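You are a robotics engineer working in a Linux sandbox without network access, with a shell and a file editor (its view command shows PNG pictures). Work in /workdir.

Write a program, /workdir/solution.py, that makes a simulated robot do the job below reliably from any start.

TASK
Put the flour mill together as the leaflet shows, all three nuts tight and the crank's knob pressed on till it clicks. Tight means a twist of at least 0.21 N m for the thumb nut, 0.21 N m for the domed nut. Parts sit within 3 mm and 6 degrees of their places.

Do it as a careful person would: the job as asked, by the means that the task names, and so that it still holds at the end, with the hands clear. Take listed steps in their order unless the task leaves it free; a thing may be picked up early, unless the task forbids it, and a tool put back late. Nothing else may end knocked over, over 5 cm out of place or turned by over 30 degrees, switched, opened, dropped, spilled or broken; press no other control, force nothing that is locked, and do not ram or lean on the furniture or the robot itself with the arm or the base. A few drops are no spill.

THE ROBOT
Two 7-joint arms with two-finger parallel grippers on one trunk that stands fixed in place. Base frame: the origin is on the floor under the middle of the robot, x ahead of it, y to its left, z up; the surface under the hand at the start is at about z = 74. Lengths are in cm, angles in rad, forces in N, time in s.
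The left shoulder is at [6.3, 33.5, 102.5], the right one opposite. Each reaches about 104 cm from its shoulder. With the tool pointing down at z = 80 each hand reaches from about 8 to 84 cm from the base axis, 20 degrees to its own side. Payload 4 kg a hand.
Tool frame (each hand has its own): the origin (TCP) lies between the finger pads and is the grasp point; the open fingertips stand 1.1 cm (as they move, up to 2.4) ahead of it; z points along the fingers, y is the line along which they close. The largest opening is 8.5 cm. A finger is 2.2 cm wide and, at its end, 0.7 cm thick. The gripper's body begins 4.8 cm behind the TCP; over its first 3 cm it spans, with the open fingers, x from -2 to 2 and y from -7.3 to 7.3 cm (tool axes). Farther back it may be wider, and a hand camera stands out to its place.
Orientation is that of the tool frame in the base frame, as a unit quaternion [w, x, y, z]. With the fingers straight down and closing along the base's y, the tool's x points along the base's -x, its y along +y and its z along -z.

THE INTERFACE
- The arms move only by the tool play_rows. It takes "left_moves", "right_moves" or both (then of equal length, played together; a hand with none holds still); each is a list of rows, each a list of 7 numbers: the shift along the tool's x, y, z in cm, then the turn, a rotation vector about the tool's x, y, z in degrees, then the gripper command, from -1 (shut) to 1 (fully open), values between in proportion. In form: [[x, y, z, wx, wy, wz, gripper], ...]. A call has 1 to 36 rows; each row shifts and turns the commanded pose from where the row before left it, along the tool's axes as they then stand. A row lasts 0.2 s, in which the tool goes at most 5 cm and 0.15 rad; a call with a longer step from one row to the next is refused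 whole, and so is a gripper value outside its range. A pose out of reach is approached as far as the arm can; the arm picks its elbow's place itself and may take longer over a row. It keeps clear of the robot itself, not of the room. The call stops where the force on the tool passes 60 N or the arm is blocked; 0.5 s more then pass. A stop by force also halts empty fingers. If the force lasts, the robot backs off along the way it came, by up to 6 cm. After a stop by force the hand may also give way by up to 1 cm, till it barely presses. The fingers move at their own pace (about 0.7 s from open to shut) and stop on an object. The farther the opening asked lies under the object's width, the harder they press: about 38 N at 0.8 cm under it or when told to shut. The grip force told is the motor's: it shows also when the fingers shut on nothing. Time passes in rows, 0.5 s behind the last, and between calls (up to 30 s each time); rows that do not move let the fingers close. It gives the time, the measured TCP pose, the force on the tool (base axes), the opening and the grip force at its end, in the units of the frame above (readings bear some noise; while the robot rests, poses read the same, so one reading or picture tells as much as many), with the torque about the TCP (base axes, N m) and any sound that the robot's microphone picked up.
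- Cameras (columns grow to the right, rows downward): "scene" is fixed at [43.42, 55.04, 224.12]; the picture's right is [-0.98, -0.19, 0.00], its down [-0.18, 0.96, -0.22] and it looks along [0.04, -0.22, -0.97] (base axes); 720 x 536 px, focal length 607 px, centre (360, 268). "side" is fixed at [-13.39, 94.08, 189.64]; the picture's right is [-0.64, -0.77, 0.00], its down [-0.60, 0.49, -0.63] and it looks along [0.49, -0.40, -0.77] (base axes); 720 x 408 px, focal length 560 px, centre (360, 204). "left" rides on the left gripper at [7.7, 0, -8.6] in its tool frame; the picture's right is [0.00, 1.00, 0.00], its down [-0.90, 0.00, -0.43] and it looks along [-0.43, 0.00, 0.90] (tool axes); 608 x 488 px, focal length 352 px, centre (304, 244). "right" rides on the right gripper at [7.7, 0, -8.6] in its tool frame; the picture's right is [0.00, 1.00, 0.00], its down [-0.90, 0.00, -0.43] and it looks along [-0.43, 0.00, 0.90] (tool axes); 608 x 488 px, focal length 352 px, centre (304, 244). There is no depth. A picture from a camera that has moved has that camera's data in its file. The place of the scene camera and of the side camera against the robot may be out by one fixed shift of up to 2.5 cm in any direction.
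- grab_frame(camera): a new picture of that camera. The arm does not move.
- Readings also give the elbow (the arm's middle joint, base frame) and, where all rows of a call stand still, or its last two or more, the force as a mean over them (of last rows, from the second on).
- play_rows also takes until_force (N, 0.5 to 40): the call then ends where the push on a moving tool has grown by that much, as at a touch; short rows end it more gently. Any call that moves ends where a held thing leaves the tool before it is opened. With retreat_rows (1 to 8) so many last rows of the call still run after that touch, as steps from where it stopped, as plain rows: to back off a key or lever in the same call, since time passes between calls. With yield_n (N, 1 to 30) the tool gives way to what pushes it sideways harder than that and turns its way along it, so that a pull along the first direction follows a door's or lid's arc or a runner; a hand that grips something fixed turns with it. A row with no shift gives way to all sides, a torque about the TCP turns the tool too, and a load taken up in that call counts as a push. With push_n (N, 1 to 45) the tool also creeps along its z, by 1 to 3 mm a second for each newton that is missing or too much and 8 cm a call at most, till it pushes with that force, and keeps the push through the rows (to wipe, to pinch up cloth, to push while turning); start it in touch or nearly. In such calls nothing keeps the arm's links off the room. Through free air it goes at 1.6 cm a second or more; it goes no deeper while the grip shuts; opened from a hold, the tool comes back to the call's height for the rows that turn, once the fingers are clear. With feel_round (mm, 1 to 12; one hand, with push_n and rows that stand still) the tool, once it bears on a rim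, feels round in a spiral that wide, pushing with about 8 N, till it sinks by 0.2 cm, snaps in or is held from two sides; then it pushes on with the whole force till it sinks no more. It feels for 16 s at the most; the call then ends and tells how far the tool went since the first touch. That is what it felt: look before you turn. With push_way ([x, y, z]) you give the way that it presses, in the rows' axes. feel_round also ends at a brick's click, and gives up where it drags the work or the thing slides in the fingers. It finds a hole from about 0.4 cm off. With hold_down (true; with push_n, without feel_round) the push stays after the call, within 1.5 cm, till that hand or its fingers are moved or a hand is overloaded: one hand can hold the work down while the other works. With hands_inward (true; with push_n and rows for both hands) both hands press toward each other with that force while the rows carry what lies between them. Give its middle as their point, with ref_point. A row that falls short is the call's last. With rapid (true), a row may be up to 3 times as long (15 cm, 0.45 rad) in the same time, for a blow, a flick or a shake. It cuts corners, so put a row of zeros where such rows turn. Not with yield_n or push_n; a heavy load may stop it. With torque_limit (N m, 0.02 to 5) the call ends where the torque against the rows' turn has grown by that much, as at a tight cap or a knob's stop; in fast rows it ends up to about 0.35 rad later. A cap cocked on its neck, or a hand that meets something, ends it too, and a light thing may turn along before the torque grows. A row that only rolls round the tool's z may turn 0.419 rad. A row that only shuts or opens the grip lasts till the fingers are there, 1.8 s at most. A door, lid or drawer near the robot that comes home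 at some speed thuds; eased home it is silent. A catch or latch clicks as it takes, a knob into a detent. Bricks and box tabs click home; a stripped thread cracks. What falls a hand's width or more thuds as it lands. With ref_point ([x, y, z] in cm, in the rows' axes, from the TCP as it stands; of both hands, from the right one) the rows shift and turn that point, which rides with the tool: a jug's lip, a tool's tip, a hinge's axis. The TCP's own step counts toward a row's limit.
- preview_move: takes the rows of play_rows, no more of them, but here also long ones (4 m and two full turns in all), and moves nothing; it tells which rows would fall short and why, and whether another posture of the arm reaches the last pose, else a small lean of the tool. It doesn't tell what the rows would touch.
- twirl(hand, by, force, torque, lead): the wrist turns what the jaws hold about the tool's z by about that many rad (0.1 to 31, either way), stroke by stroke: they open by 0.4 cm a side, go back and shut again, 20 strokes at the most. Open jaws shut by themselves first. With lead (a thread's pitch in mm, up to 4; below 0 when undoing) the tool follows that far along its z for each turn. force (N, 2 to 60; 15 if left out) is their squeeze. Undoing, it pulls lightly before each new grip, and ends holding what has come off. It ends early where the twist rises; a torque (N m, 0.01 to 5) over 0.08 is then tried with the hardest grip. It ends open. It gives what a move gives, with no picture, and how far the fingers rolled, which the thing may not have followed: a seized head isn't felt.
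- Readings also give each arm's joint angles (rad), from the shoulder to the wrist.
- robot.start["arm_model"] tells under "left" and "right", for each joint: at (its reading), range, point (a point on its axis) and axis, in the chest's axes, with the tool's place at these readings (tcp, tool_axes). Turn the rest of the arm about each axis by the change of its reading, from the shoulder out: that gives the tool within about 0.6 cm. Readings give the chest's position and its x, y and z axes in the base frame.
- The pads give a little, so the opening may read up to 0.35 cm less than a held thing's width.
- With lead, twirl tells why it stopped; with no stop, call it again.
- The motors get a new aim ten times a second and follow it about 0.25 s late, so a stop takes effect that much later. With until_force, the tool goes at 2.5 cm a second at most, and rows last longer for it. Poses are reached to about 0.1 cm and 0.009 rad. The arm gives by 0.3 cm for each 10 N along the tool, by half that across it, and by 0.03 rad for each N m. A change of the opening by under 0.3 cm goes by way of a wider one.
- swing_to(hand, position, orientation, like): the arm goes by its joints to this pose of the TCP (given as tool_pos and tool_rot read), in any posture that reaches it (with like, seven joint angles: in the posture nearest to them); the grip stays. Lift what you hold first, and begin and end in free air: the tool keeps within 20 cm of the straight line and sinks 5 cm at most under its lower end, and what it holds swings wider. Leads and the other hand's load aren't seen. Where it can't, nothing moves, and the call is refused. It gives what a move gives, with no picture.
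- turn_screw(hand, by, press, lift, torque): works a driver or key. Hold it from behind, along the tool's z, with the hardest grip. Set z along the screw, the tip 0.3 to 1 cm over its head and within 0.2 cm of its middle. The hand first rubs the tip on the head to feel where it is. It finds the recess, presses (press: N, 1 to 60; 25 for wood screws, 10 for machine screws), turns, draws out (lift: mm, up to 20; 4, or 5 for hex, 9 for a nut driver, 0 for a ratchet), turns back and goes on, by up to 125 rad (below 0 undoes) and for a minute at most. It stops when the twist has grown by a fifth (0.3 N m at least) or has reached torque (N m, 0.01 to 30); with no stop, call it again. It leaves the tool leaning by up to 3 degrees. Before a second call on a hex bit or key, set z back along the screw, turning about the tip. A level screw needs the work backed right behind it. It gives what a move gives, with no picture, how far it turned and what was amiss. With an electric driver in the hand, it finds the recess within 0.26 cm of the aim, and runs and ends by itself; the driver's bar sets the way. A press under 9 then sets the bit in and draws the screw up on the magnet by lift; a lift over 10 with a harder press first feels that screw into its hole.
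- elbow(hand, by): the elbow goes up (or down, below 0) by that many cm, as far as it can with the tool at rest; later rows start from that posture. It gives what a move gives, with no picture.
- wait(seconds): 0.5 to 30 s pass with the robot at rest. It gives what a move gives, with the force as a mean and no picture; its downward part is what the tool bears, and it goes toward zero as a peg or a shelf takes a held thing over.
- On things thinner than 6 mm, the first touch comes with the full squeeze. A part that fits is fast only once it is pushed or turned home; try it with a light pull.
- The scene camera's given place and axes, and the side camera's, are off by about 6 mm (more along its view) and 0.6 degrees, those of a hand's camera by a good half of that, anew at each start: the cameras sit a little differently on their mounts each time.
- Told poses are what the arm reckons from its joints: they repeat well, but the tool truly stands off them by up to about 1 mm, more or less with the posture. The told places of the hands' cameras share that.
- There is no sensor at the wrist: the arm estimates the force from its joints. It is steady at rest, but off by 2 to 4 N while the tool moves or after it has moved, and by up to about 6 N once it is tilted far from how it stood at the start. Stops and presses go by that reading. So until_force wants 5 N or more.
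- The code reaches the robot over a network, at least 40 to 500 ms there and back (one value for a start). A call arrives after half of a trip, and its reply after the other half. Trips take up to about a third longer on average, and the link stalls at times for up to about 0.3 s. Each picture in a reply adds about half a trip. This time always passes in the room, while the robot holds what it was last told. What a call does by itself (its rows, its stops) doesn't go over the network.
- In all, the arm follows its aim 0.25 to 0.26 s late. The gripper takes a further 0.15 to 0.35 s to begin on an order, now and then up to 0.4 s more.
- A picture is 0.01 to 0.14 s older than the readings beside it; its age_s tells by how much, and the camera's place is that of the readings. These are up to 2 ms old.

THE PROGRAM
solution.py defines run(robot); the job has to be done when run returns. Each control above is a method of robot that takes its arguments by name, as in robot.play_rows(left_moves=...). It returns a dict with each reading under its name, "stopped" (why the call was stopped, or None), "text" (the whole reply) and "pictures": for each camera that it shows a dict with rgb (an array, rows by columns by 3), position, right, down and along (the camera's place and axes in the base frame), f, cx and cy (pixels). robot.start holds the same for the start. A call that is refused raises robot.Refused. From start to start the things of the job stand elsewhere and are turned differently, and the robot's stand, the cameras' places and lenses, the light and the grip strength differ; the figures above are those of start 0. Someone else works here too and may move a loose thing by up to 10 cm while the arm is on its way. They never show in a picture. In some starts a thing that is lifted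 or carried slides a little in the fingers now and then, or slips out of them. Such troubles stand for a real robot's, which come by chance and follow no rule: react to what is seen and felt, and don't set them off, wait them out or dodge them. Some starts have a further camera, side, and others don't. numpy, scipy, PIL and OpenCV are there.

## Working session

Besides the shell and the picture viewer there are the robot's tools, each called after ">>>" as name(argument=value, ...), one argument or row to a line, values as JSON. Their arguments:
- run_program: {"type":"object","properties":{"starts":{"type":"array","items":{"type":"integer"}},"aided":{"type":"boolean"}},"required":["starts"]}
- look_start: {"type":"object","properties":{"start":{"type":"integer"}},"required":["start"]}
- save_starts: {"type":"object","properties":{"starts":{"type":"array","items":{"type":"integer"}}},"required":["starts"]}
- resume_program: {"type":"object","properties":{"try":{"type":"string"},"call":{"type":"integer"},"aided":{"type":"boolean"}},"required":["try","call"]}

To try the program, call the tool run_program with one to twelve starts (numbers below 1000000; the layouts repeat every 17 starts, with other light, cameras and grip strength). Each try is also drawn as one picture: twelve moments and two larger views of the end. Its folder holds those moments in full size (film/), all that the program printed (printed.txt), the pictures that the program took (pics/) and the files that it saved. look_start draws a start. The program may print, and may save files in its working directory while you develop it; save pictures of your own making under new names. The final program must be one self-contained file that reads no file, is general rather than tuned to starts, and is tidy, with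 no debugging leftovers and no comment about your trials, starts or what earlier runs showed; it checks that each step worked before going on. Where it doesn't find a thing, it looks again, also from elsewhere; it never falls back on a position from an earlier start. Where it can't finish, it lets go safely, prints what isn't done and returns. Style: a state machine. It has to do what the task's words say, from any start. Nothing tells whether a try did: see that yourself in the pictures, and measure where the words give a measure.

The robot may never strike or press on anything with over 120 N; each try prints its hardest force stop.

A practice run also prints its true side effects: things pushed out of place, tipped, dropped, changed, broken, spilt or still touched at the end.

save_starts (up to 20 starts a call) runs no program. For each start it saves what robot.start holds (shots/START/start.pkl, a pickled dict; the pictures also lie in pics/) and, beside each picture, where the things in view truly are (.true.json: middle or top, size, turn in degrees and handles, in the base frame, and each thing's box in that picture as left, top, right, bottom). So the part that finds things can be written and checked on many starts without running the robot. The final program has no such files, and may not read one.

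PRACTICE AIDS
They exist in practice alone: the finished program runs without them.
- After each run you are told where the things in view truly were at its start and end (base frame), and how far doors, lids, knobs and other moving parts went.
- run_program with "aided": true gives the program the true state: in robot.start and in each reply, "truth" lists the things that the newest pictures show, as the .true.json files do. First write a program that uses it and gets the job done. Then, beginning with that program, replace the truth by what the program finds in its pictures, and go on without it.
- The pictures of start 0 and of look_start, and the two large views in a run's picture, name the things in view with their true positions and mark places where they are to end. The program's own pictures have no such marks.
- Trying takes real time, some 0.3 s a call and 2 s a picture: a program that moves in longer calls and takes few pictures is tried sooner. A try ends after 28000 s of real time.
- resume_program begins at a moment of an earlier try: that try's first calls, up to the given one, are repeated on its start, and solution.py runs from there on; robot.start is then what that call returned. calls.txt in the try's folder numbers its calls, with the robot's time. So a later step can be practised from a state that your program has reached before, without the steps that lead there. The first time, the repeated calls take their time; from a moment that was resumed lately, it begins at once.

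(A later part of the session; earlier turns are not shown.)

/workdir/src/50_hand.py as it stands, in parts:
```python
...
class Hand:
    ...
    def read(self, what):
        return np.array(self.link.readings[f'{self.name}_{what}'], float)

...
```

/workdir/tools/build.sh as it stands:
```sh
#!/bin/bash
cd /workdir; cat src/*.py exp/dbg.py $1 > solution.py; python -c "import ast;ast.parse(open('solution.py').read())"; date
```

```bash
cd /workdir && cat src/70_job.py
```

```text
# ---------------------------------------------------------------- the job

class State(Enum):
    SURVEY = auto()
    CHOOSE = auto()
    SEARCH = auto()
    APPROACH = auto()
    PICK = auto()
    SET_DOWN = auto()
    CARRY = auto()
    INSERT = auto()
    CENTRE = auto()
    STEADY = auto()
    TIGHTEN = auto()
    PRESS = auto()
    RELEASE = auto()
    SHUT = auto()
    CHECK = auto()
    RECOVER = auto()
    FINISH = auto()
    END = auto()


TOUCH = 7.0
PITCH = 0.125
# A nut is tightened as far as the grip allows, in N m for each N of it, but to within these limits.
TORQUE_PER_GRIP, TORQUES = 0.0135, (0.25, 0.42)
# How many setbacks, and how many states in all, one step of the leaflet may take.
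PATIENCE, STAMINA = 9, 140
# The heights over its seat between which a part is led from the mill's axis to the mouth as it was seen.
BENDS = {LOWER_STONE: (0, 13), WORM: (0, 11), UPPER_STONE: (0, 11), CASE: (3.2, 4.2), BUSH: (1.2, 2.7)}
AFTER_INSERTING = {HOPPER: State.CENTRE, THUMB_NUT: State.TIGHTEN, DOMED_NUT: State.STEADY, KNOB: State.PRESS}
TWIRL_ROOM = [post(3.5, 98, 104), post(7.3, 103.5, 109), post(10.5, 108.5, 135)]


class Job(Bench):
    """The state machine. Each state is the method of its name, which returns the next state."""

    def __init__(self, robot):
        super().__init__(robot)
        self.setbacks = self.effort = 0
        self.lead_in = np.zeros(3)
        self.picked_at = None
        self.hover_level = 0.0

    def run(self):
        state = State.SURVEY
        while state is not State.END:
            self.effort += 1
            if self.setbacks > PATIENCE + 3 or self.effort > STAMINA:
                state = State.FINISH
            try:
                state = getattr(self, state.name.lower())()
            except Setback as setback:
                print(f'{state.name.lower()}, {self.part.kind.name if self.part else "mill"}: {setback}')
                self.setbacks += 1
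                state = State.RECOVER

    # ---- motions that the states share

    def bring(self, pose, lane):
        """The best way to hold the part at a pose: the tool's pose there, and the posture for hovering."""
        for option in self.ways_to(pose, lane) or self.ways_to(pose, lane, -0.15):
            return pose @ option.grasp.tool, option.posture
        raise Setback('the hand has no room to put it there')

    def resting_place(self):
        """A free spot of the tray where the hand can set its part down upright, or else where it was picked."""
        kind = self.part.kind
        for spot in free_spots(self.tray, kind, self.solids()):
            for yaw in range(0, kind.period or 1, 30):
                pose = self.tray @ shift(*spot[:2], BOARD) @ turn('z', yaw)
                room = clearance(self.solids(), moved(pose, kind.shape.points) + 0.7 * UP)
                if room > 0.6 and self.ways_to(pose, STRAIGHT_UP):
                    return pose
        pose = self.picked_at @ self.held
        points = moved(inverse(self.tray) @ pose, kind.shape.points)
        return shift(z=max((ground_level(points) - points[:, 2]).max(), 0)) @ pose

    def vantage(self, hover, posture):
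        """A pose beside the hovering one from which the camera sees the mouth past the part, and its posture."""
        hand, part, solids = self.hand, self.part, self.obstacles(self.hand)
        middle = self.seat[:3, 3] + self.way * part.stroke
        mouth, choices = middle + np.mgrid[-0.6:0.7:0.6, -0.6:0.7:0.6, -2.4:0.1:0.8].reshape(3, -1).T, []
        for reach, yaw in [(0, 0), *itertools.product((2.5, 4.5, 6.5), range(0, 360, 45))]:
            aside = shift(*moved(turn('z', yaw), [reach, 0, 0])) @ hover
            bent, view = hand.chain.polished(posture, aside), hand.prospect(aside)
            shown = view.shows(mouth, [solid.at(aside @ self.held) for solid in part.kind.shape.solids], 20)
            is_reached = np.isfinite(hand.chain.strain(bent)) and distance(hand.chain.tool(bent), aside) < 0.05
            if reach == 0 or is_reached and hand.gaps(np.linspace(bent, posture, 5), solids).min() > 1:
                choices.append((shown.mean() - 0.02 * reach - 0.004 * angle(view.eye - middle, UP), aside, bent))
        return max(choices, key=lambda each: each[0])[1:]

    @property
    def goal(self):
        """The seat, turned as nearly like the held part as the part's shape allows."""
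        yaw, period = heading(inverse(self.seat) @ self.carried), self.part.kind.period
        return self.seat @ turn('z', yaw - (wrapped(yaw, period) if period > 30 else 0))

    def line_at(self, height):
        """The pose that the held part should have at a height over its seat."""
        share = np.interp(height, BENDS.get(self.part.kind, (-2, -1)), (0, 1))
        return shift(*self.way * height + share * self.lead_in) @ self.goal

    def tool_at(self, height):
        return self.line_at(height) @ inverse(self.held)

    def feed(self, arrival):
        """Moves the part on until it is at its seat or something holds it up."""
        end, stalls = 0 if self.part.kind is DRAWER else -0.3, 0
        while stalls < 2 and self.height > 0.15 and self.holds():
            before = self.height
            stopped = self.hand.slide(self.tool_at(before - 4 if before > 5 else end), 0.2, until_force=TOUCH)
            stalls = stalls + 1 if self.height > before - 0.15 else 0
            if stopped and stalls and self.height < arrival:
                break

    def wiggle(self, caught, reach):
        """Lifts a part that has caught, sets it straight, and lowers it while it swings to and fro across the spot."""
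        hand, kind = self.hand, self.part.kind
        hand.slide(shift(*0.3 * self.way) @ hand.pose)
        hand.slide(self.tool_at(caught + 0.25), 0.3, until_force=10)
        yaw, poses = reach * (18 if kind in KEYED else 4 if kind in (BRIDGE, DRAWER) else 0), []
        for row in range(34):
            across = self.mill @ turn('y', 90 * self.part.way[0]) @ turn('z', 11 * row + 400 * reach)
            pose = self.line_at(caught + 0.05 - 0.021 * row) @ turn('z', yaw * np.sin(0.76 * row))
            poses.append(shift(*across[:3, 0] * reach * np.sin(row * np.pi / 3)) @ pose @ inverse(self.held))
        hand.follow(poses, until_force=10)

    def let_go(self):
        if self.held is not None:
            self.part.last_seen = moved(self.carried, self.part.kind.shape.centre)
        self.held, self.hand.load = None, np.zeros((0, 4))
        self.hand.grip(self.hand.width + 0.9)

    def draw_back(self):
        """Takes the hand gently back up to where it hovered; tells whether it got there."""
        hand = self.hand
        if self.held is not None and self.part.kind is DRAWER and self.is_started(self.carried):
            if hand.slide(shift(*self.way * (self.part.stroke + 1 - self.height)) @ hand.pose, 0.5, until_force=10):
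                return False
        for _ in range(2):
            if hand.pose[2, 3] < self.hover_level - 1:
                hand.slide(shift(z=self.hover_level - hand.pose[2, 3]) @ hand.pose, 0.5, until_force=12)
        if hand.pose[2, 3] < self.hover_level - 1:
            return False
        self.hover_level = 0.0
        return True

    def leave(self):
        """Lets go and takes the hand away."""
        for attempt in range(3):
            if attempt or self.held is not None or not self.hand.opening:
                self.let_go()
            if self.draw_back():
                return
        raise Setback('the hand does not come free')

    # ---- the states

    def survey(self):
        """Finds the mill, calibrates the hand cameras on it and finds all parts."""
        pictures = self.link.robot.start['pictures']
        camera = 'side' if 'side' in pictures and self.setbacks % 2 else 'scene'
        if self.setbacks:
            pictures = self.link.call('grab_frame', camera=camera)['pictures']
        rough = rough_mill(View(pictures[camera]))
        if rough is None:
            raise Setback('the tray does not show')
        self.tray = self.mill = rough
        first = self.views_of(self.left, [OVERVIEW])
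        for view in first:
            self.tray = self.mill = sweep(view, MILL, self.mill, (6, 6, 0, 0, 0, 4), (0.25, 1), pivot=self.mill)
        views = [first + self.views_of(self.left, LOOKOUTS['left']), self.views_of(self.right, LOOKOUTS['right'])]
        if min(map(len, views)) < 3:
            raise Setback('the hands cannot get a view of it')
        self.calibrate(views)
        self.identify(views[0] + views[1], self.parts)
        self.unseen, self.setbacks = [], 0
        return State.CHOOSE

    def choose(self):
        """Takes the next step of the leaflet, unless a part must first be fetched from behind the growing mill."""
        if not self.loose or self.setbacks > PATIENCE:
            return State.FINISH
        if not self.the(SPINDLE).fitted:
            finished = [solid.at(self.mill @ part.seat) for part in self.parts[2:] for solid in part.kind.shape.solids]
            for self.part in self.loose[1:]:
                if (self.part.pose is not None and clearance(finished, self.part.centre[None], enough=15) < 15
                        and self.planner(finished).hardship > self.planner().hardship + 6):
                    return State.APPROACH
        self.part = self.loose[0]
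        return State.SEARCH if self.part.pose is None else State.APPROACH

    def search(self):
        """Looks for the part on the mill and round where it was last seen, and then all over the table."""
        part, hand = self.part, self.hand
        self.unseen, part.pose = [uncharted(part.kind.shape.high[2])], None
        if part.last_seen is not None and np.linalg.norm(np.cross(part.last_seen - self.seat[:3, 3], self.way)) < 7:
            part.pose = self.find_started() if part is self.loose[0] else None
        if part.last_seen is not None and part.pose is None:
            x, y, _ = moved(inverse(self.tray), part.last_seen)
            lookouts = [((x + dx, y + dy, BOARD), 30, None, (5, 15, 25, 35)) for dx in (-5, 5) for dy in (-5, 5)]
            self.identify(self.views_of(hand, lookouts), [part])
        if part.pose is None or part.doubts(part.pose) % 2 or self.setbacks % 3 == 2:
            hands = self.hand, self.other(self.hand)
            views = [view for each in hands for view in self.views_of(each, LOOKOUTS[each.name])]
            self.identify(views, self.loose, Finder.CONCEIVABLE)
        self.unseen = []
        if part.pose is None:
            raise Setback('it is nowhere to be seen')
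        if self.is_started(part.pose) and self.height_of(part.pose) < 0.35 and not part.to_fasten:
            return State.SHUT if part.kind is DRAWER else State.CHECK
        return State.CHOOSE

    def approach(self):
        """Chooses a grasp, hovers over the part, or a neighbour that is in its way, and looks at it closely."""
        self.move = self.next_move()
        self.part.last_seen = self.part.centre
        if self.move.hand is None:
            self.part.missed_at.append(self.part.pose)
            raise Setback('no grasp suits it')
        self.use(self.move.hand)
        hand, part, option = self.hand, self.part, self.move.option
        planned = part.pose @ option.grasp.tool
        self.draw_back()
        hand.travel(shift(*self.way_out()[-1]) @ planned, self.obstacles(hand), option.posture, option.opening)
        self.hover_level = hand.pose[2, 3]
        if distance(hand.pose, planned) > HOVER + 1:
            hand.slide(shift(z=HOVER) @ planned, 0.5, until_force=8)
        view = hand.look()
        pose = self.measure(view, part.pose, 1.2)
        if pose is None:
            part.missed_at.append(part.pose)
            raise Setback('it is no longer where it was')
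        if part.doubts(pose) < 2 and self.is_other_way_up(view, pose):
            part.missed_at += [pose, pose]
            raise Setback('it lies the other way up')
        part.pose = settled(part.kind, pose)
        return State.PICK if np.abs(planned - part.pose @ option.grasp.tool).max() < 0.45 else State.APPROACH

    def pick(self):
        """Takes hold of the part and lifts it, unless it can go on from where it is."""
        hand, part, grasp = self.hand, self.part, self.move.option.grasp
        tool = self.picked_at = part.pose @ grasp.tool
        part.failed_grasps.append(tool)
        over_rim = shift(*2.2 * part.pose[:3, 2]) @ tool
        stops = [over_rim, tool] if grasp.width < THIN_WALL and part.pose[2, 2] < 0.99 else [tool]
        hand.move(placed(tool, [*stops[0][:2, 3], tool[2, 3] + HOVER - 1]))
        for stop in stops:
            hand.ease(stop)
        hand.move(tool)
        hand.grip(0)
        if not self.holds():
            part.missed_at.append(part.pose)
            raise Setback('the fingers missed it')
        held = inverse(hand.pose) @ part.pose
        held[1, 3] = inverse(grasp.tool)[1, 3]
        self.take(held)
        part.pose = None
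        if self.move.target is None and self.is_started(self.carried):
            return State.INSERT
        hand.move(shift(z=self.hover_level - hand.pose[2, 3]) @ hand.pose, step=1.2)
        if not self.inspect_load(hand.look(), is_known=False):
            raise Setback('it does not sit in the fingers as it should')
        part.failed_grasps.pop()
        return State.CARRY if self.move.target is None else State.SET_DOWN

    def set_down(self):
        """Rests the part on a free spot, to take it anew."""
        hand, held = self.hand, self.held
        tool, posture = self.bring(self.move.target, STRAIGHT_UP)
        hand.travel(shift(z=HOVER) @ tool, self.obstacles(hand), posture)
        self.hover_level = hand.pose[2, 3]
        is_seen = self.inspect_load(hand.look())
        if self.has_slid(held):
            return State.SET_DOWN
        target = tool @ held
        tool = target @ inverse(self.held)
        hand.slide(shift(z=0.6) @ tool, 0.5, until_force=8)
        hand.slide(shift(z=-0.1 if is_seen else BOARD + 2 - tool[2, 3]) @ tool, 0.12, until_force=TOUCH)
        if self.move.topples:
            self.let_go()
            hand.slide(hand.pose @ shift(z=-3), 0.5, until_force=10)
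        self.leave()
        self.part.pose = target
        return State.SEARCH if self.move.topples else State.CHOOSE

    def carry(self):
        """Brings the part before its seat, measures both in one picture and lines them up."""
        hand, part, held = self.hand, self.part, self.held
        tool, posture = self.bring(self.seat, self.lane)
        aside, posture = self.vantage(shift(*self.lane[-1]) @ tool, posture)
        hand.travel(aside, self.obstacles(hand), posture)
        self.hover_level, view = hand.pose[2, 3], hand.look()
        if not self.inspect_load(view):
            raise Setback('it does not sit in the fingers as it should')
        if self.has_slid(held):
            return State.CARRY
        self.track(view)
        self.lead_in, self.link.sounds = self.sight_mouth(view), ''
        hand.move(shift(*self.lane[-1] - self.way * part.stroke) @ self.tool_at(part.stroke))
        hand.ease(self.tool_at(part.stroke + 1))
        hand.slide(self.tool_at(part.stroke + 0.5))
        return State.INSERT

    def insert(self):
        """Feeds the part to its seat, or a nut to its thread, and looks whether it got there."""
        kind, catches = self.part.kind, []
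        arrival = 1.15 if kind in (*NUTS, DRAWER) else 0.7 if kind is KNOB else 0.45
        for _ in range(8):
            self.feed(arrival)
            view = self.hand.look()
            self.inspect_load(view)
            caught = ((moved(self.carried, kind.shape.core) - moved(self.goal, kind.shape.core)) @ self.way).max()
            if (self.height if self.part.to_fasten else caught) < arrival:
                return AFTER_INSERTING.get(kind, State.RELEASE)
            repeats = sum(caught > earlier - 0.5 for earlier in catches)
            if repeats > 2 or angle(self.carried[:3, 2], UP) > 25:
                break
            catches.append(caught)
            self.track(view)
            self.wiggle(max(each for each in catches if each < caught + 0.3), 0.25 + 0.12 * repeats)
        raise Setback('it does not go on')

    def centre(self):
        """Shifts the hopper, and with it the case, to the middle of their play."""
        self.lead_in = np.zeros(3)
        self.hand.slide(self.tool_at(self.height), 0.1, until_force=TOUCH)
        return State.RELEASE

    def steady(self):
        """Holds the crank by its pin with the other hand, so that the spindle cannot turn with the domed nut."""
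        helper, crank = self.other(self.hand), self.the(CRANK)
        pin = shift(CRANK_ARM, 0, 1.2)
        solids = self.solids(crank) + [solid.at(self.mill) for solid in TWIRL_ROOM]
        found = options(helper, CRANK_PIN.grasps, crank.pose @ pin, line(0 * UP, 3 * UP), solids, (2.2,))
        if not found:
            raise Setback('the other hand does not reach the crank')
        tool = pin @ found[0].grasp.tool
        helper.travel(shift(z=3) @ crank.pose @ tool, self.obstacles(helper), found[0].posture, found[0].opening)
        self.sight_crank(helper.look(), self.hand.solids())
        self.helper = helper
        helper.move(crank.pose @ tool, step=0.5)
        helper.grip(0)
        if helper.width < 0.3:
            raise Setback('the other hand missed the crank')
        return State.TIGHTEN

    def tighten(self):
        """Screws the nut down, with the tool on the thread's axis, until it takes the torque."""
        hand, grasp = self.hand, self.move.option.grasp
        nut = self.line_at(self.height) @ turn('z', heading(inverse(self.held) @ inverse(grasp.tool)))
        tool, torque = nut @ grasp.tool, float(np.clip(TORQUE_PER_GRIP * hand.read('grip_force'), *TORQUES))
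        if distance(tool, hand.pose) > 0.25 or angle(tool[:3, 2], hand.pose[:3, 2]) > 2:
            hand.grip(hand.width + 0.8)
            hand.move(tool, step=0.4)
            self.take(inverse(hand.pose) @ nut)
        height = self.height
        for stint in range(8):
            turns, why = hand.twirl(2, torque, PITCH)
            height = max(min(height - turns * PITCH, self.height), 0.2)
            if 'torque' in why and height < 0.5:
                self.part.to_fasten = False
                return State.RELEASE
            if 'torque' in why:
                height -= hand.twirl(-1, torque, -PITCH)[0] * PITCH
            elif 'nothing' in why:
                raise Setback(why)
            if not -0.05 < self.height - height < 0.15:
                hand.slide(shift(z=height - self.height) @ hand.pose)
            if stint > 3:
                torque = max(0.85 * torque, TORQUES[0])
        raise Setback('it does not get tight')

    def press(self):
        """Presses the knob on until it clicks, and swings the crank to where the leaflet shows it."""
        hand, crank = self.hand, self.the(CRANK)
        forces = [14, 18, 24]
        while not any(sound in self.link.sounds for sound in ('snap', 'click')):
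            if not forces:
                raise Setback('it does not click')
            hand.push(-UP, forces.pop(0), 10)
        self.part.to_fasten = False
        hand.slide(shift(z=0.25) @ hand.pose)
        swing = self.mill @ turn('z', heading(self.mill @ crank.seat @ inverse(crank.pose))) @ inverse(self.mill)
        hand.slide(swing @ hand.pose, 0.3, until_force=10)
        crank.pose = swing @ crank.pose
        return State.RELEASE

    def release(self):
        self.part.pose = self.line_at(0)
        self.hover_level = max(self.hover_level, self.hand.pose[2, 3] + HOVER)
        self.leave()
        return State.SHUT if self.part.kind is DRAWER else State.CHECK

    def shut(self):
        """Pushes a drawer that stands ajar home by its knob."""
        hand, back = self.hand, self.way * (DRAWER_AJAR + 1.7)
        lane = np.vstack([line(0 * UP, back), line(back, back + HOVER * UP)])
        found = options(hand, DRAWER_PUSH.grasps, self.home, lane, self.solids(self.part), (0.01,), 0.1)
        if not found:
            raise Setback('the hand has no room to shut it')
        tool = self.home @ found[0].grasp.tool
        hand.travel(shift(*lane[-1]) @ tool, self.obstacles(hand), found[0].posture, 0)
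        self.hover_level = hand.pose[2, 3]
        hand.ease(shift(*back) @ tool)
        hand.slide(shift(*self.way * 0.8) @ tool, 0.3, until_force=10)
        hand.slide(shift(*self.way * -0.3) @ tool, 0.1, until_force=TOUCH)
        self.part.pose = self.home
        hand.move(shift(*lane[-1]) @ tool)
        return State.CHECK

    def check(self):
        """Looks whether the part has stayed where it belongs."""
        part, view = self.part, self.hand.look()
        self.track(view)
        pose = self.measure(view, placed(part.pose, self.home[:3, 3]), 0.6)
        if pose is None:
            raise Setback('it is not in its place')
        part.pose = pose
        if part.kind is DRAWER and self.height_of(pose) > 0.25 - DRAWER_AJAR:
            raise Setback('it is not quite shut')
        if part.kind is HOPPER and distance(pose, self.home) > 0.2 + 0.02 * self.setbacks:
            self.setbacks += 1
            return State.APPROACH
        part.fitted, self.setbacks, self.effort = True, 0, 0
        return State.CHOOSE

    def recover(self):
        """Draws back from a failed step. A part that is still held is tried again or set down; a lost one is sought."""
        goes_on = self.setbacks <= PATIENCE
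        if self.part is None:
            return State.SURVEY if goes_on else State.FINISH
        if self.held is not None and not self.holds():
            print(f'The {self.part.kind.name} has left the fingers.')
        elif self.held is not None and self.draw_back():
            self.use(self.hand)
            if self.move.target is None and self.setbacks % 2 and goes_on:
                return State.CARRY
            self.move = self.move._replace(target=self.resting_place(), topples=False)
            return State.SET_DOWN
        self.leave()
        return State.SEARCH if goes_on else State.FINISH

    def finish(self):
        """Puts down what is still held, takes the hands clear and tells what is not done."""
        for hand in [self.hand, self.other(self.hand)] if self.hand else []:
            try:
                if self.held is not None:
                    self.hover_level = hand.pose[2, 3]
                    hand.slide(shift(z=TABLE - hand.pose[2, 3]) @ hand.pose, 0.4, until_force=TOUCH)
                    self.leave()
                self.dismiss_helper()
                self.park(hand)
            except Setback as setback:
                print(f'finish: {setback}')
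        if self.loose:
            print('Not done:', ', '.join(part.kind.name for part in self.loose))
        else:
            print('The mill is put together.')
        return State.END


def run(robot):
    Job(robot).run()
```

```bash
cd /workdir && sed -n 190,200p src/40_vision.py && cat src/65_bench.py
```

```text
def fit_held(view, kind, pose, width, solids, is_known):
    """Refines the pose of a part between the pads, where it may have slid, or turned about their axis.

    One that is pinched by a thin wall may also sag. The more of a change a fit takes, the better it has to be borne out.
    """
    shape, closing = kind.shape, view.tool[:3, 1]
    across = unit(np.cross(closing, pose[:3, 2] + 0.001 * view.tool[:3, 2]))
    pivot = view.tool @ shift(z=tip_reach(width) - 1)
    pivot[:3, :3] = np.c_[across, closing, np.cross(across, closing)]


# ---------------------------------------------------------------- keeping track of the work

# Where the hands look from: the spot looked at, the camera's height over it, the tool's heading and its leans.
OVERVIEW = (-2, 0, 82), 36, 30, (25,)
SLANTS = (110, (-5,)), (-90, (-5,)), (-40, (50,))
LOOKOUTS = {
    'left': [((-2, 0, 82), 29, *slant) for slant in SLANTS]
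    + [((x, y, 75), height, None, (15, 25))
       for x, y, height in ((12, 6, 35), (-14, 12, 35), (-2, 28, 30), (-12, 30, 30), (-2, 47, 30), (-12, 47, 30))],
    'right': [((-6, -22, 76), 30, -50, (0, 10)), ((-2, -8, 78), 32, 20, (50,)), ((-2, 0, 82), 29, 60, (25,)),
              ((-3, -20, 76), 33, 130, (0, 10))]
    + [((x, y, 75), 35, None, (15, 25, 35))
       for x, y in ((14, -12), (-14, -4), (-12, -24), (14, -28), (8, -44), (-12, -44))]}
PARKED = {'left': shift(35, 61, 112) @ aim(0, 0), 'right': shift(35, -38, 112) @ aim(0, 0)}
TALL_PARTS = box(-3, 5, -34, 10, TABLE, 97)


def uncharted(height):
    """The space over the table in which a part of some height may stand unseen."""
    return box(-24, 28, -60, 60, TABLE, max(84, BOARD + height + 1))


class Bench:
    """What is known of the work: where the mill and its parts are, and how the working hand holds its part."""

    def __init__(self, robot):
        self.link = Link(robot)
        self.left, self.right = self.hands = [Hand(self.link, name) for name in ('left', 'right')]
        self.parts = leaflet()
        self.tray = self.mill = self.part = self.move = self.hand = self.helper = self.held = None
        self.unseen = [uncharted(0), TALL_PARTS]

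    # ---- what is where

    def the(self, kind):
        return next(part for part in self.parts if part.kind is kind)

    def other(self, hand):
        return self.left if hand is self.right else self.right

    def solids(self, without=None):
        fixed = ROOM + PEGS + [block.solids[0] for block in (TRAY, STAND, *RESTS)] + self.unseen
        return ([solid.at(self.tray) for solid in fixed] + [solid.at(self.mill) for solid in BODY.solids]
                + [solid for part in self.parts if part is not without for solid in part.solids])

    def obstacles(self, hand, without=None):
        return self.solids(without) + self.other(hand).solids()

    def screens(self, without=()):
        """What may hide a part from a camera; the base comes first."""
        solids = [box(-6.3, 6.3, -9.7, 9.7, BOARD, DECK - 0.1).at(self.mill), LEAFLET.at(self.tray)]
        if self.held is not None and self.part not in without:
            solids += [solid.at(self.carried) for solid in self.part.kind.shape.solids]
        return solids + [solid for part in self.parts if part not in without for solid in part.solids]

    @property
    def loose(self):
        return [part for part in self.parts if not part.fitted]

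    @property
    def carried(self):
        return self.hand.pose @ self.held

    @property
    def lane(self):
        return self.part.lane @ self.mill[:3, :3].T

    @property
    def way(self):
        return self.mill[:3, :3] @ self.part.way

    @property
    def seat(self):
        """Where the hand has to bring the current part, given how the spindle and the crank stand."""
        seat = self.mill @ self.part.seat
        if self.part.kind is KNOB and self.the(CRANK).fitted:
            return placed(seat, [*moved(self.the(CRANK).pose, [CRANK_ARM, 0, 0])[:2], seat[2, 3]])
        if self.part.kind in KEYED and self.the(SPINDLE).fitted:
            return seat @ turn('z', wrapped(heading(self.the(SPINDLE).pose) - heading(self.mill), 90))
        return seat

    @property
    def home(self):
        """Where the current part is to end."""
        return shift(*self.way * -DRAWER_AJAR * (self.part.kind is DRAWER)) @ self.seat

    def height_of(self, pose):
        return float((pose[:3, 3] - self.seat[:3, 3]) @ self.way)

    @property
    def height(self):
        """How far the held part is from its seat."""
        return self.height_of(self.carried)

    def is_started(self, pose):
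        """Whether the current part, at this pose, is already on the last stretch to its seat."""
        aside = np.linalg.norm(np.cross(pose[:3, 3] - self.seat[:3, 3], self.way))
        return aside < 0.8 and self.height_of(pose) < self.part.stroke + 0.3 and angle(pose[:3, 2], UP) < 20

    def way_out(self):
        """The offsets through which the current part can be lifted from where it rests."""
        pose = self.part.pose
        rise = (self.part.stroke + 2.5 - self.height_of(pose)) * self.way[2] * self.is_started(pose)
        return line(0 * UP, max(rise, HOVER) * UP)

    def planner(self, more=()):
        return Planner(self.hands, self.tray, self.part, self.way_out(), self.seat, self.lane,
                       [*self.solids(self.part), *more])

    def next_move(self, waiting=()):
        """The next move of the current part, for which others may be waiting to make room.

        If a neighbour is in its way in turn, that one becomes the current part.
        """
        part, planner, is_due = self.part, self.planner(), self.part is self.loose[0]
        away_from = None if is_due else np.vstack([part.centre, *(each.outline(each.pose) for each in waiting)])
        move, needed = planner.next_move(away_from, self.is_started(part.pose)), part.outline(part.pose)
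        if is_due and (move.hand or not planner.seat):
            needed = (part.outline(self.seat) + self.lane[:, None]).reshape(-1, 3)
        elif move.hand or len(waiting) > 1:
            return move
        gaps = {each: clearance(each.solids, needed) for each in self.loose if each not in (part, *waiting)}
        if min(gaps.values(), default=6) >= (0.4 if move.hand else 6):
            return move
        self.part = min(gaps, key=gaps.get)
        return self.next_move((*waiting, part))

    def ways_to(self, pose, lane, margin=0.25):
        """The options for holding the part, as it sits in the fingers, at a pose."""
        kind = self.part.kind
        grasps = [self.move.option.grasp._replace(tool=turn('z', spin) @ inverse(self.held))
                  for spin in range(0, 360, kind.period if kind.period > 30 else 5)]
        return options(self.hand, grasps, pose, lane, self.solids(), (0.8,), margin)

    # ---- the hands

    def park(self, hand):
        if distance(hand.pose, PARKED[hand.name]) > 2:
            hand.travel(PARKED[hand.name], self.obstacles(hand))

    def dismiss_helper(self):
        helper, self.helper = self.helper, None
        if helper:
            helper.grip(3)
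            helper.move(shift(z=3) @ helper.pose)

    def use(self, hand):
        self.dismiss_helper()
        self.park(self.other(hand))
        self.hand = hand

    def holds(self):
        width = self.move.option.grasp.width
        return max(0.12, width - 0.55) < self.hand.width < width + 0.4

    # ---- looking

    def views_of(self, hand, lookouts):
        """Takes a picture from each of the lookouts that the hand can reach."""
        self.use(hand)
        views = []
        for spot, height, yaw, leans in lookouts:
            yaws = range(-180, 180, 30) if yaw is None else range(yaw - 20, yaw + 21, 10)
            cameras = [self.tray @ aim(each, lean) @ CAMERA_MOUNT for each in yaws for lean in leans]
            tools = np.array([placed(camera, moved(self.tray, spot) + camera[:3, 2] * each / camera[2, 2])
                              for each in (height, height + 5) for camera in cameras]) @ inverse(CAMERA_MOUNT)
            solids, balls = self.obstacles(hand), np.vstack([hand_balls(each) for each in (0, WIDEST / 2, WIDEST)])
            costs, postures = hand.reach(tools[:, None], solids)
            costs[len(cameras):] += 100
            costs[clearance(solids, moved(tools, balls[:, :3]), balls[:, 3]) < 1.5] = np.inf
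            if np.isfinite(costs.min()):
                try:
                    hand.travel(tools[costs.argmin()], solids, postures[costs.argmin()], WIDEST)
                except Setback:
                    continue
                views.append(hand.look())
        return views

    def calibrate(self, views):
        """Fits the mill's pose and the way each camera sits on its mount to the views of the mill."""
        def unpack(values):
            return (shift(*values[12:14]) @ self.mill @ turn('z', values[14]),
                    [nudged(np.eye(4), np.eye(4), each) for each in (values[:6], values[6:12])])

        def poses_of(values):
            mill, mounts = unpack(values)
            return [view.pose @ inverse(view.told @ mount) @ mill for mount, own in zip(mounts, views) for view in own]

        values, support = adjust([(view, MILL, ()) for own in views for view in own], poses_of,
                                 [0.3, 0.3, 0.5, 0.3, 0.3, 0.3] * 2 + [1, 1, 1], (12, 8, 5, 3, 2, 2))
        if support < 0.5:
            raise Setback('the pictures of the base do not agree')
        self.mill, mounts = unpack(values)
        self.tray = self.mill
        for hand, mount, own in zip(self.hands, mounts, views):
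            hand.correction = mount
            for view in own:
                view.pose = view.told @ mount

    def identify(self, views, parts, least=Finder.PLAUSIBLE):
        """Finds loose parts in the views."""
        if not views:
            return
        spindle = self.the(SPINDLE)
        if spindle in parts:
            stand = self.tray @ shift(*(STAND.low + STAND.high)[:2] / 2, BOARD)
            pose, support = fit_square(views, SPINDLE.shape, stand, (0.05, 0.05, 0.01, 0.5, 0.5, 5),
                                       self.screens(parts), stand)
            if support > 0.3:
                spindle.pose, parts = pose, [part for part in parts if part is not spindle]
        taken = [solid for part in self.parts if part not in parts for solid in part.solids]
        Finder(views, self.tray, self.screens(self.parts)).find(parts, taken, least)
        for part in parts:
            if part.pose is not None:
                part.pose = settled(part.kind, part.pose)

    def find_started(self):
        """Looks from three sides for the current part on its way to its seat; returns its pose or None."""
        kind, mouth = self.part.kind, shift(*self.way * self.part.stroke)
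        spot = moved(inverse(self.tray) @ blend(self.home, mouth @ self.seat, 0.3), kind.shape.centre)
        views = self.views_of(self.left, [(spot, 27, *slant) for slant in SLANTS])
        if not views:
            return None
        self.track(views[-1])
        middle, screens = blend(self.home, mouth @ self.seat, 0.5), self.screens([self.part])
        limits = *np.abs(self.part.way) * distance(middle, self.home), 0, 0, min(kind.period / 2, 45)
        guesses = [sweep(view, kind.shape, middle, limits, (0.1, 3), screens, placed(self.mill, middle[:3, 3]))
                   for view in views]
        found = [fit(views, kind.shape, guess, (0.1, 0.1, 0.1, 2, 2, 4), screens) for guess in [self.home, *guesses]]
        scores = [likeness(views, kind, *each, screens) for each in found]
        return found[np.argmax(scores)][0] if max(scores) > 0.28 else None

    def measure(self, view, pose, limit):
        """Refines the pose of the current part, which rests within `limit` of a pose; None if it is not there."""
        kind, screens = self.part.kind, self.screens([self.part])
        spreads = (0.2, 0.2, 0.01, 0.05, 0.05, 5) if pose[2, 2] > 0.999 else (0.2, 0.2, 0.05, 2, 2, 4)
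        pose, support = refit(view, kind.shape, pose, spreads, (limit, limit, 0, 0, 0, 16 * bool(kind.period)), screens)
        if kind.period == 90:
            pose, support = fit_square([view], kind.shape, pose, spreads, screens)
        return pose if likeness([view], kind, pose, support, screens) > 0.28 else None

    def is_other_way_up(self, view, pose):
        """Whether a drawer's rim, a nut's thread or a millstone's grooves belie the pose of the current part."""
        kind, is_inverted = self.part.kind, pose[2, 2] < 0
        face = pose if is_inverted else pose @ shift(z=kind.shape.high[2]) @ turn('x', 180)
        if abs(pose[2, 2]) < 0.8 or angle(face[:3, 3] - view.eye, face[:3, 2]) > 52:
            return False
        if kind is DRAWER:
            _, support = fit([view], DRAWER_RIM, face, (0.05, 0.05, 0.2, 1, 1, 1), (), (3, 2))
            return support > 0.45 if is_inverted else support < 0.2
        if kind in NUTS:
            guess = sweep(view, NUT_FOOT, face, (0.7, 0.7, 0, 0, 0, 0), (0.1, 1))
            _, support = fit([view], NUT_FOOT, guess, (0.2, 0.2, 0.2, 8, 8, 1), (), (4, 3, 2))
            return is_inverted != (support > (0.42 if kind is THUMB_NUT else 0.49))
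        if kind is LOWER_STONE:
            ring = [moved(face @ turn('z', yaw), np.outer([1.6, 1.8, 2.0], [1, 0, 0])) for yaw in range(360)]
            tones = sample(view.image, view.project(np.array(ring)))
            twelvefold = np.abs(np.fft.rfft(tones[..., 0] - tones[..., 1], axis=0)[12]).mean() / 180
            return is_inverted != (twelvefold < 2)
        return False

    def track(self, view):
        """Follows the base, which can slide on the tray, with all that is fitted to it."""
        pose, support = refit(view, BODY, self.mill, (0.1, 0.1, 1e-4, 1e-4, 1e-4, 0.3), (1.5, 1.5, 0, 0, 0, 6),
                              self.screens()[1:], self.mill)
        if support > 0.48:
            for part in self.parts:
                if part.fitted:
                    part.pose = pose @ inverse(self.mill) @ part.pose
            self.mill = pose

    def sight_crank(self, view, screens=()):
        """Measures how far the fitted crank has swung round."""
        crank = self.the(CRANK)
        pose, support = refit(view, CRANK.shape, crank.pose, (0.04, 0.04, 0.01, 0.3, 0.3, 2), (0, 0, 0, 0, 0, 40),
                              [*self.screens([crank]), *screens], crank.pose)
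        if support > 0.25:
            crank.pose = pose

    def sight_spindle(self, view):
        """Measures how the fitted spindle leans and is turned; returns its tip."""
        spindle = self.the(SPINDLE)
        foot, screens = placed(self.mill, spindle.pose[:3, 3]), self.screens([spindle])
        guess = sweep(view, SPINDLE.shape, spindle.pose, (0, 0, 0, 2, 2, 0), (1, 0.25), screens, foot)
        pose, support = fit([view], SPINDLE.shape, guess, (0.03, 0.03, 0.02, 0.5, 0.5, 2), screens, (4, 3, 2), foot)
        if support > 0.25:
            spindle.pose = pose
        return moved(spindle.pose, SPINDLE.shape.high * UP)

    def sight_mouth(self, view):
        """How far what the current part has to go into or over is seen to lie off its nominal place."""
        part, kind = self.part, self.part.kind
        if kind is KNOB:
            self.sight_crank(view)
        mouth = self.seat[:3, 3] + self.way * part.stroke

        def offset(shape, pose, spot):
            screens = [solid.at(self.carried) for solid in kind.shape.solids]
            fitted, support = fit([view], shape, pose, (0.1, 0.1, 0.005, 0.01, 0.01, 0.5), screens, (4, 3, 2))
            return (moved(fitted @ inverse(pose), spot) - spot) * (support > 0.3)

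        if kind is DRAWER:
            return 0.15 * UP
        if kind in (CASE, HOPPER):
            seen = self.parts[self.parts.index(part) - 1].centre - mouth
        elif kind is BRIDGE:
            tips = moved(self.mill, [[0, y, ROD_TOP] for y in (ROD_Y, -ROD_Y)])
            seen = np.mean([offset(ROD_TIP, shift(*tip), tip) for tip in tips], 0)
        elif part.on_spindle:
            ray = unit(self.sight_spindle(view) - view.eye)
            seen = view.eye + ray * (ray @ (mouth - view.eye)) - mouth
        elif kind in (KNOB, SPINDLE):
            below = self.the(CRANK if kind is KNOB else BEARING)
            seen = offset(below.kind.shape, below.pose, mouth)
        else:
            seen = offset(HOLE if kind is BEARING else ROD_TIP, shift(*mouth), mouth)
        return seen * [1, 1, 0]

    def take(self, held):
        """Notes the pose of the part in the tool's frame."""
        shape, self.held = self.part.kind.shape, held
        spots = np.vstack([thinned(shape.points, 50), shape.core[:30]])
        self.hand.load = np.c_[moved(held, spots), np.full(len(spots), 0.2)]

    def inspect_load(self, view, is_known=True):
        """Measures how the part sits in the fingers; tells whether it could be made out."""
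        if not self.holds():
            raise Setback('it is no longer between the fingers')
        pose, support = fit_held(view, self.part.kind, view.tool @ self.held, self.hand.width,
                                 self.screens([self.part]), is_known)
        if support > 0.3:
            self.take(inverse(view.tool) @ pose)
        return support > 0.3

    def has_slid(self, held):
        return distance(held, self.held) > 0.7 or angle(held[:3, 2], self.held[:3, 2]) > 6
```

```bash
cd /workdir && grep -n -E "^[A-Z!]" runs/020_start1029/log.txt | cut -c1-110 | head -120
```

```text
3:CHOOSE  cpu 1 {'wgrab_frame': 1}
4:APPROACH thumb nut cpu 1 
14:PICK thumb nut cpu 60 
21:!! SETBACK pick thumb nut it is no longer between the fingers
22:RECOVER thumb nut cpu 60 
24:SEARCH thumb nut cpu 60 
36:CHOOSE thumb nut cpu 63 {'wgrab_frame': 5, 'wswing_to': 36, 'wplay_rows': 10}
37:APPROACH thumb nut cpu 63 
47:PICK thumb nut cpu 107 
55:SET_DOWN thumb nut cpu 108 
65:CHOOSE thumb nut cpu 110 {'wgrab_frame': 8, 'wswing_to': 53, 'wplay_rows': 64}
66:APPROACH thumb nut cpu 110 
77:PICK thumb nut cpu 113 
85:SET_DOWN thumb nut cpu 114 
96:CHOOSE thumb nut cpu 115 {'wgrab_frame': 10, 'wswing_to': 80, 'wplay_rows': 95}
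97:APPROACH thumb nut cpu 115 
108:PICK thumb nut cpu 116 
116:SET_DOWN thumb nut cpu 117 
127:CHOOSE thumb nut cpu 118 {'wgrab_frame': 13, 'wswing_to': 100, 'wplay_rows': 114}
128:APPROACH thumb nut cpu 118 
138:PICK thumb nut cpu 119 
146:CARRY thumb nut cpu 119 
158:INSERT thumb nut cpu 121 
163:TIGHTEN thumb nut cpu 121 
167:RELEASE thumb nut cpu 121 
170:CHECK thumb nut cpu 121 
177:CHOOSE thumb nut cpu 122 {'wgrab_frame': 17, 'wswing_to': 114, 'wplay_rows': 151, 'wtwirl': 367}
178:APPROACH crank cpu 122 
192:PICK crank cpu 126 
200:SET_DOWN crank cpu 127 
210:CHOOSE crank cpu 129 {'wgrab_frame': 19, 'wswing_to': 141, 'wplay_rows': 179, 'wtwirl': 367}
211:APPROACH crank cpu 129 
225:PICK crank cpu 130 
233:CARRY crank cpu 131 
246:INSERT crank cpu 133 
261:RELEASE crank cpu 136 
264:CHECK crank cpu 136 
271:CHOOSE crank cpu 137 {'wgrab_frame': 25, 'wswing_to': 193, 'wplay_rows': 268, 'wtwirl': 367}
272:APPROACH domed nut cpu 137 
282:PICK domed nut cpu 138 
290:CARRY domed nut cpu 139 
302:INSERT domed nut cpu 141 
307:STEADY domed nut cpu 143 
317:TIGHTEN domed nut cpu 143 
321:RELEASE domed nut cpu 143 
324:CHECK domed nut cpu 143 
331:CHOOSE domed nut cpu 144 {'wgrab_frame': 30, 'wswing_to': 235, 'wplay_rows': 325, 'wtwirl': 1006}
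332:APPROACH knob cpu 144 
347:PICK knob cpu 148 
355:SET_DOWN knob cpu 149 
368:CHOOSE knob cpu 151 {'wgrab_frame': 32, 'wswing_to': 261, 'wplay_rows': 372, 'wtwirl': 1006}
369:APPROACH knob cpu 151 
386:PICK knob cpu 152 
394:SET_DOWN knob cpu 153 
404:CHOOSE knob cpu 154 {'wgrab_frame': 35, 'wswing_to': 289, 'wplay_rows': 404, 'wtwirl': 1006}
405:APPROACH knob cpu 154 
413:APPROACH knob cpu 155 
420:PICK knob cpu 157 
428:CARRY knob cpu 157 
442:INSERT knob cpu 159 
448:PRESS knob cpu 160 
452:!! SETBACK press knob it does not click
453:RECOVER knob cpu 160 
456:CARRY knob cpu 160 
469:INSERT knob cpu 162 
473:PRESS knob cpu 163 
477:!! SETBACK press knob it does not click
478:RECOVER knob cpu 163 
481:SET_DOWN knob cpu 163 
490:CHOOSE knob cpu 164 {'wgrab_frame': 41, 'wswing_to': 315, 'wplay_rows': 561, 'wtwirl': 1006}
491:APPROACH knob cpu 164 
499:PICK knob cpu 165 
507:CARRY knob cpu 166 
521:INSERT knob cpu 168 
525:PRESS knob cpu 169 
529:!! SETBACK press knob it does not click
530:RECOVER knob cpu 169 
533:CARRY knob cpu 169 
546:INSERT knob cpu 171 
550:PRESS knob cpu 172 
554:!! SETBACK press knob it does not click
555:RECOVER knob cpu 172 
558:SET_DOWN knob cpu 172 
567:CHOOSE knob cpu 173 {'wgrab_frame': 46, 'wswing_to': 332, 'wplay_rows': 699, 'wtwirl': 1006}
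568:APPROACH knob cpu 173 
576:PICK knob cpu 175 
584:CARRY knob cpu 176 
598:INSERT knob cpu 178 
602:PRESS knob cpu 178 
606:!! SETBACK press knob it does not click
607:RECOVER knob cpu 178 
610:CARRY knob cpu 178 
623:INSERT knob cpu 180 
627:PRESS knob cpu 181 
631:!! SETBACK press knob it does not click
632:RECOVER knob cpu 181 
635:SET_DOWN knob cpu 181 
644:CHOOSE knob cpu 182 {'wgrab_frame': 51, 'wswing_to': 348, 'wplay_rows': 793, 'wtwirl': 1006}
645:APPROACH knob cpu 182 
653:PICK knob cpu 184 
661:CARRY knob cpu 185 
675:INSERT knob cpu 187 
679:PRESS knob cpu 188 
683:!! SETBACK press knob it does not click
684:RECOVER knob cpu 188 
687:CARRY knob cpu 188 
700:INSERT knob cpu 190 
704:PRESS knob cpu 190 
708:!! SETBACK press knob it does not click
709:RECOVER knob cpu 190 
712:SET_DOWN knob cpu 191 
721:CHOOSE knob cpu 192 {'wgrab_frame': 56, 'wswing_to': 362, 'wplay_rows': 904, 'wtwirl': 1006}
722:APPROACH knob cpu 192 
730:PICK knob cpu 193 
738:CARRY knob cpu 194 
741:!! SETBACK carry knob the left arm stopped short
742:RECOVER knob cpu 194 
744:SEARCH knob cpu 194 
756:CHOOSE knob cpu 196 {'wgrab_frame': 60, 'wswing_to': 374, 'wplay_rows': 913, 'wtwirl': 1006}
757:APPROACH knob cpu 196 
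```

```bash
cd /workdir && python - <<'E'
p='src/40_vision.py';s=open(p).read()
a="    One that is pinched by a thin wall may also sag. The more of a change a fit takes, the better it has to be borne out.\n"
b="    One that is pinched by a thin wall may also sag. The larger the change, the better it has to be borne out.\n"
assert a in s
open(p,'w').write(s.replace(a,b))
E
awk 'length>120 {print FILENAME": "FNR}' src/*.py; rm -rf old/src_021; cp -r src old/src_021; tools/build.sh; df -h /workdir | tail -1
```

```text
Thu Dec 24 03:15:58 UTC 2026
/dev/vda        252G   11G   71G  13% /
```

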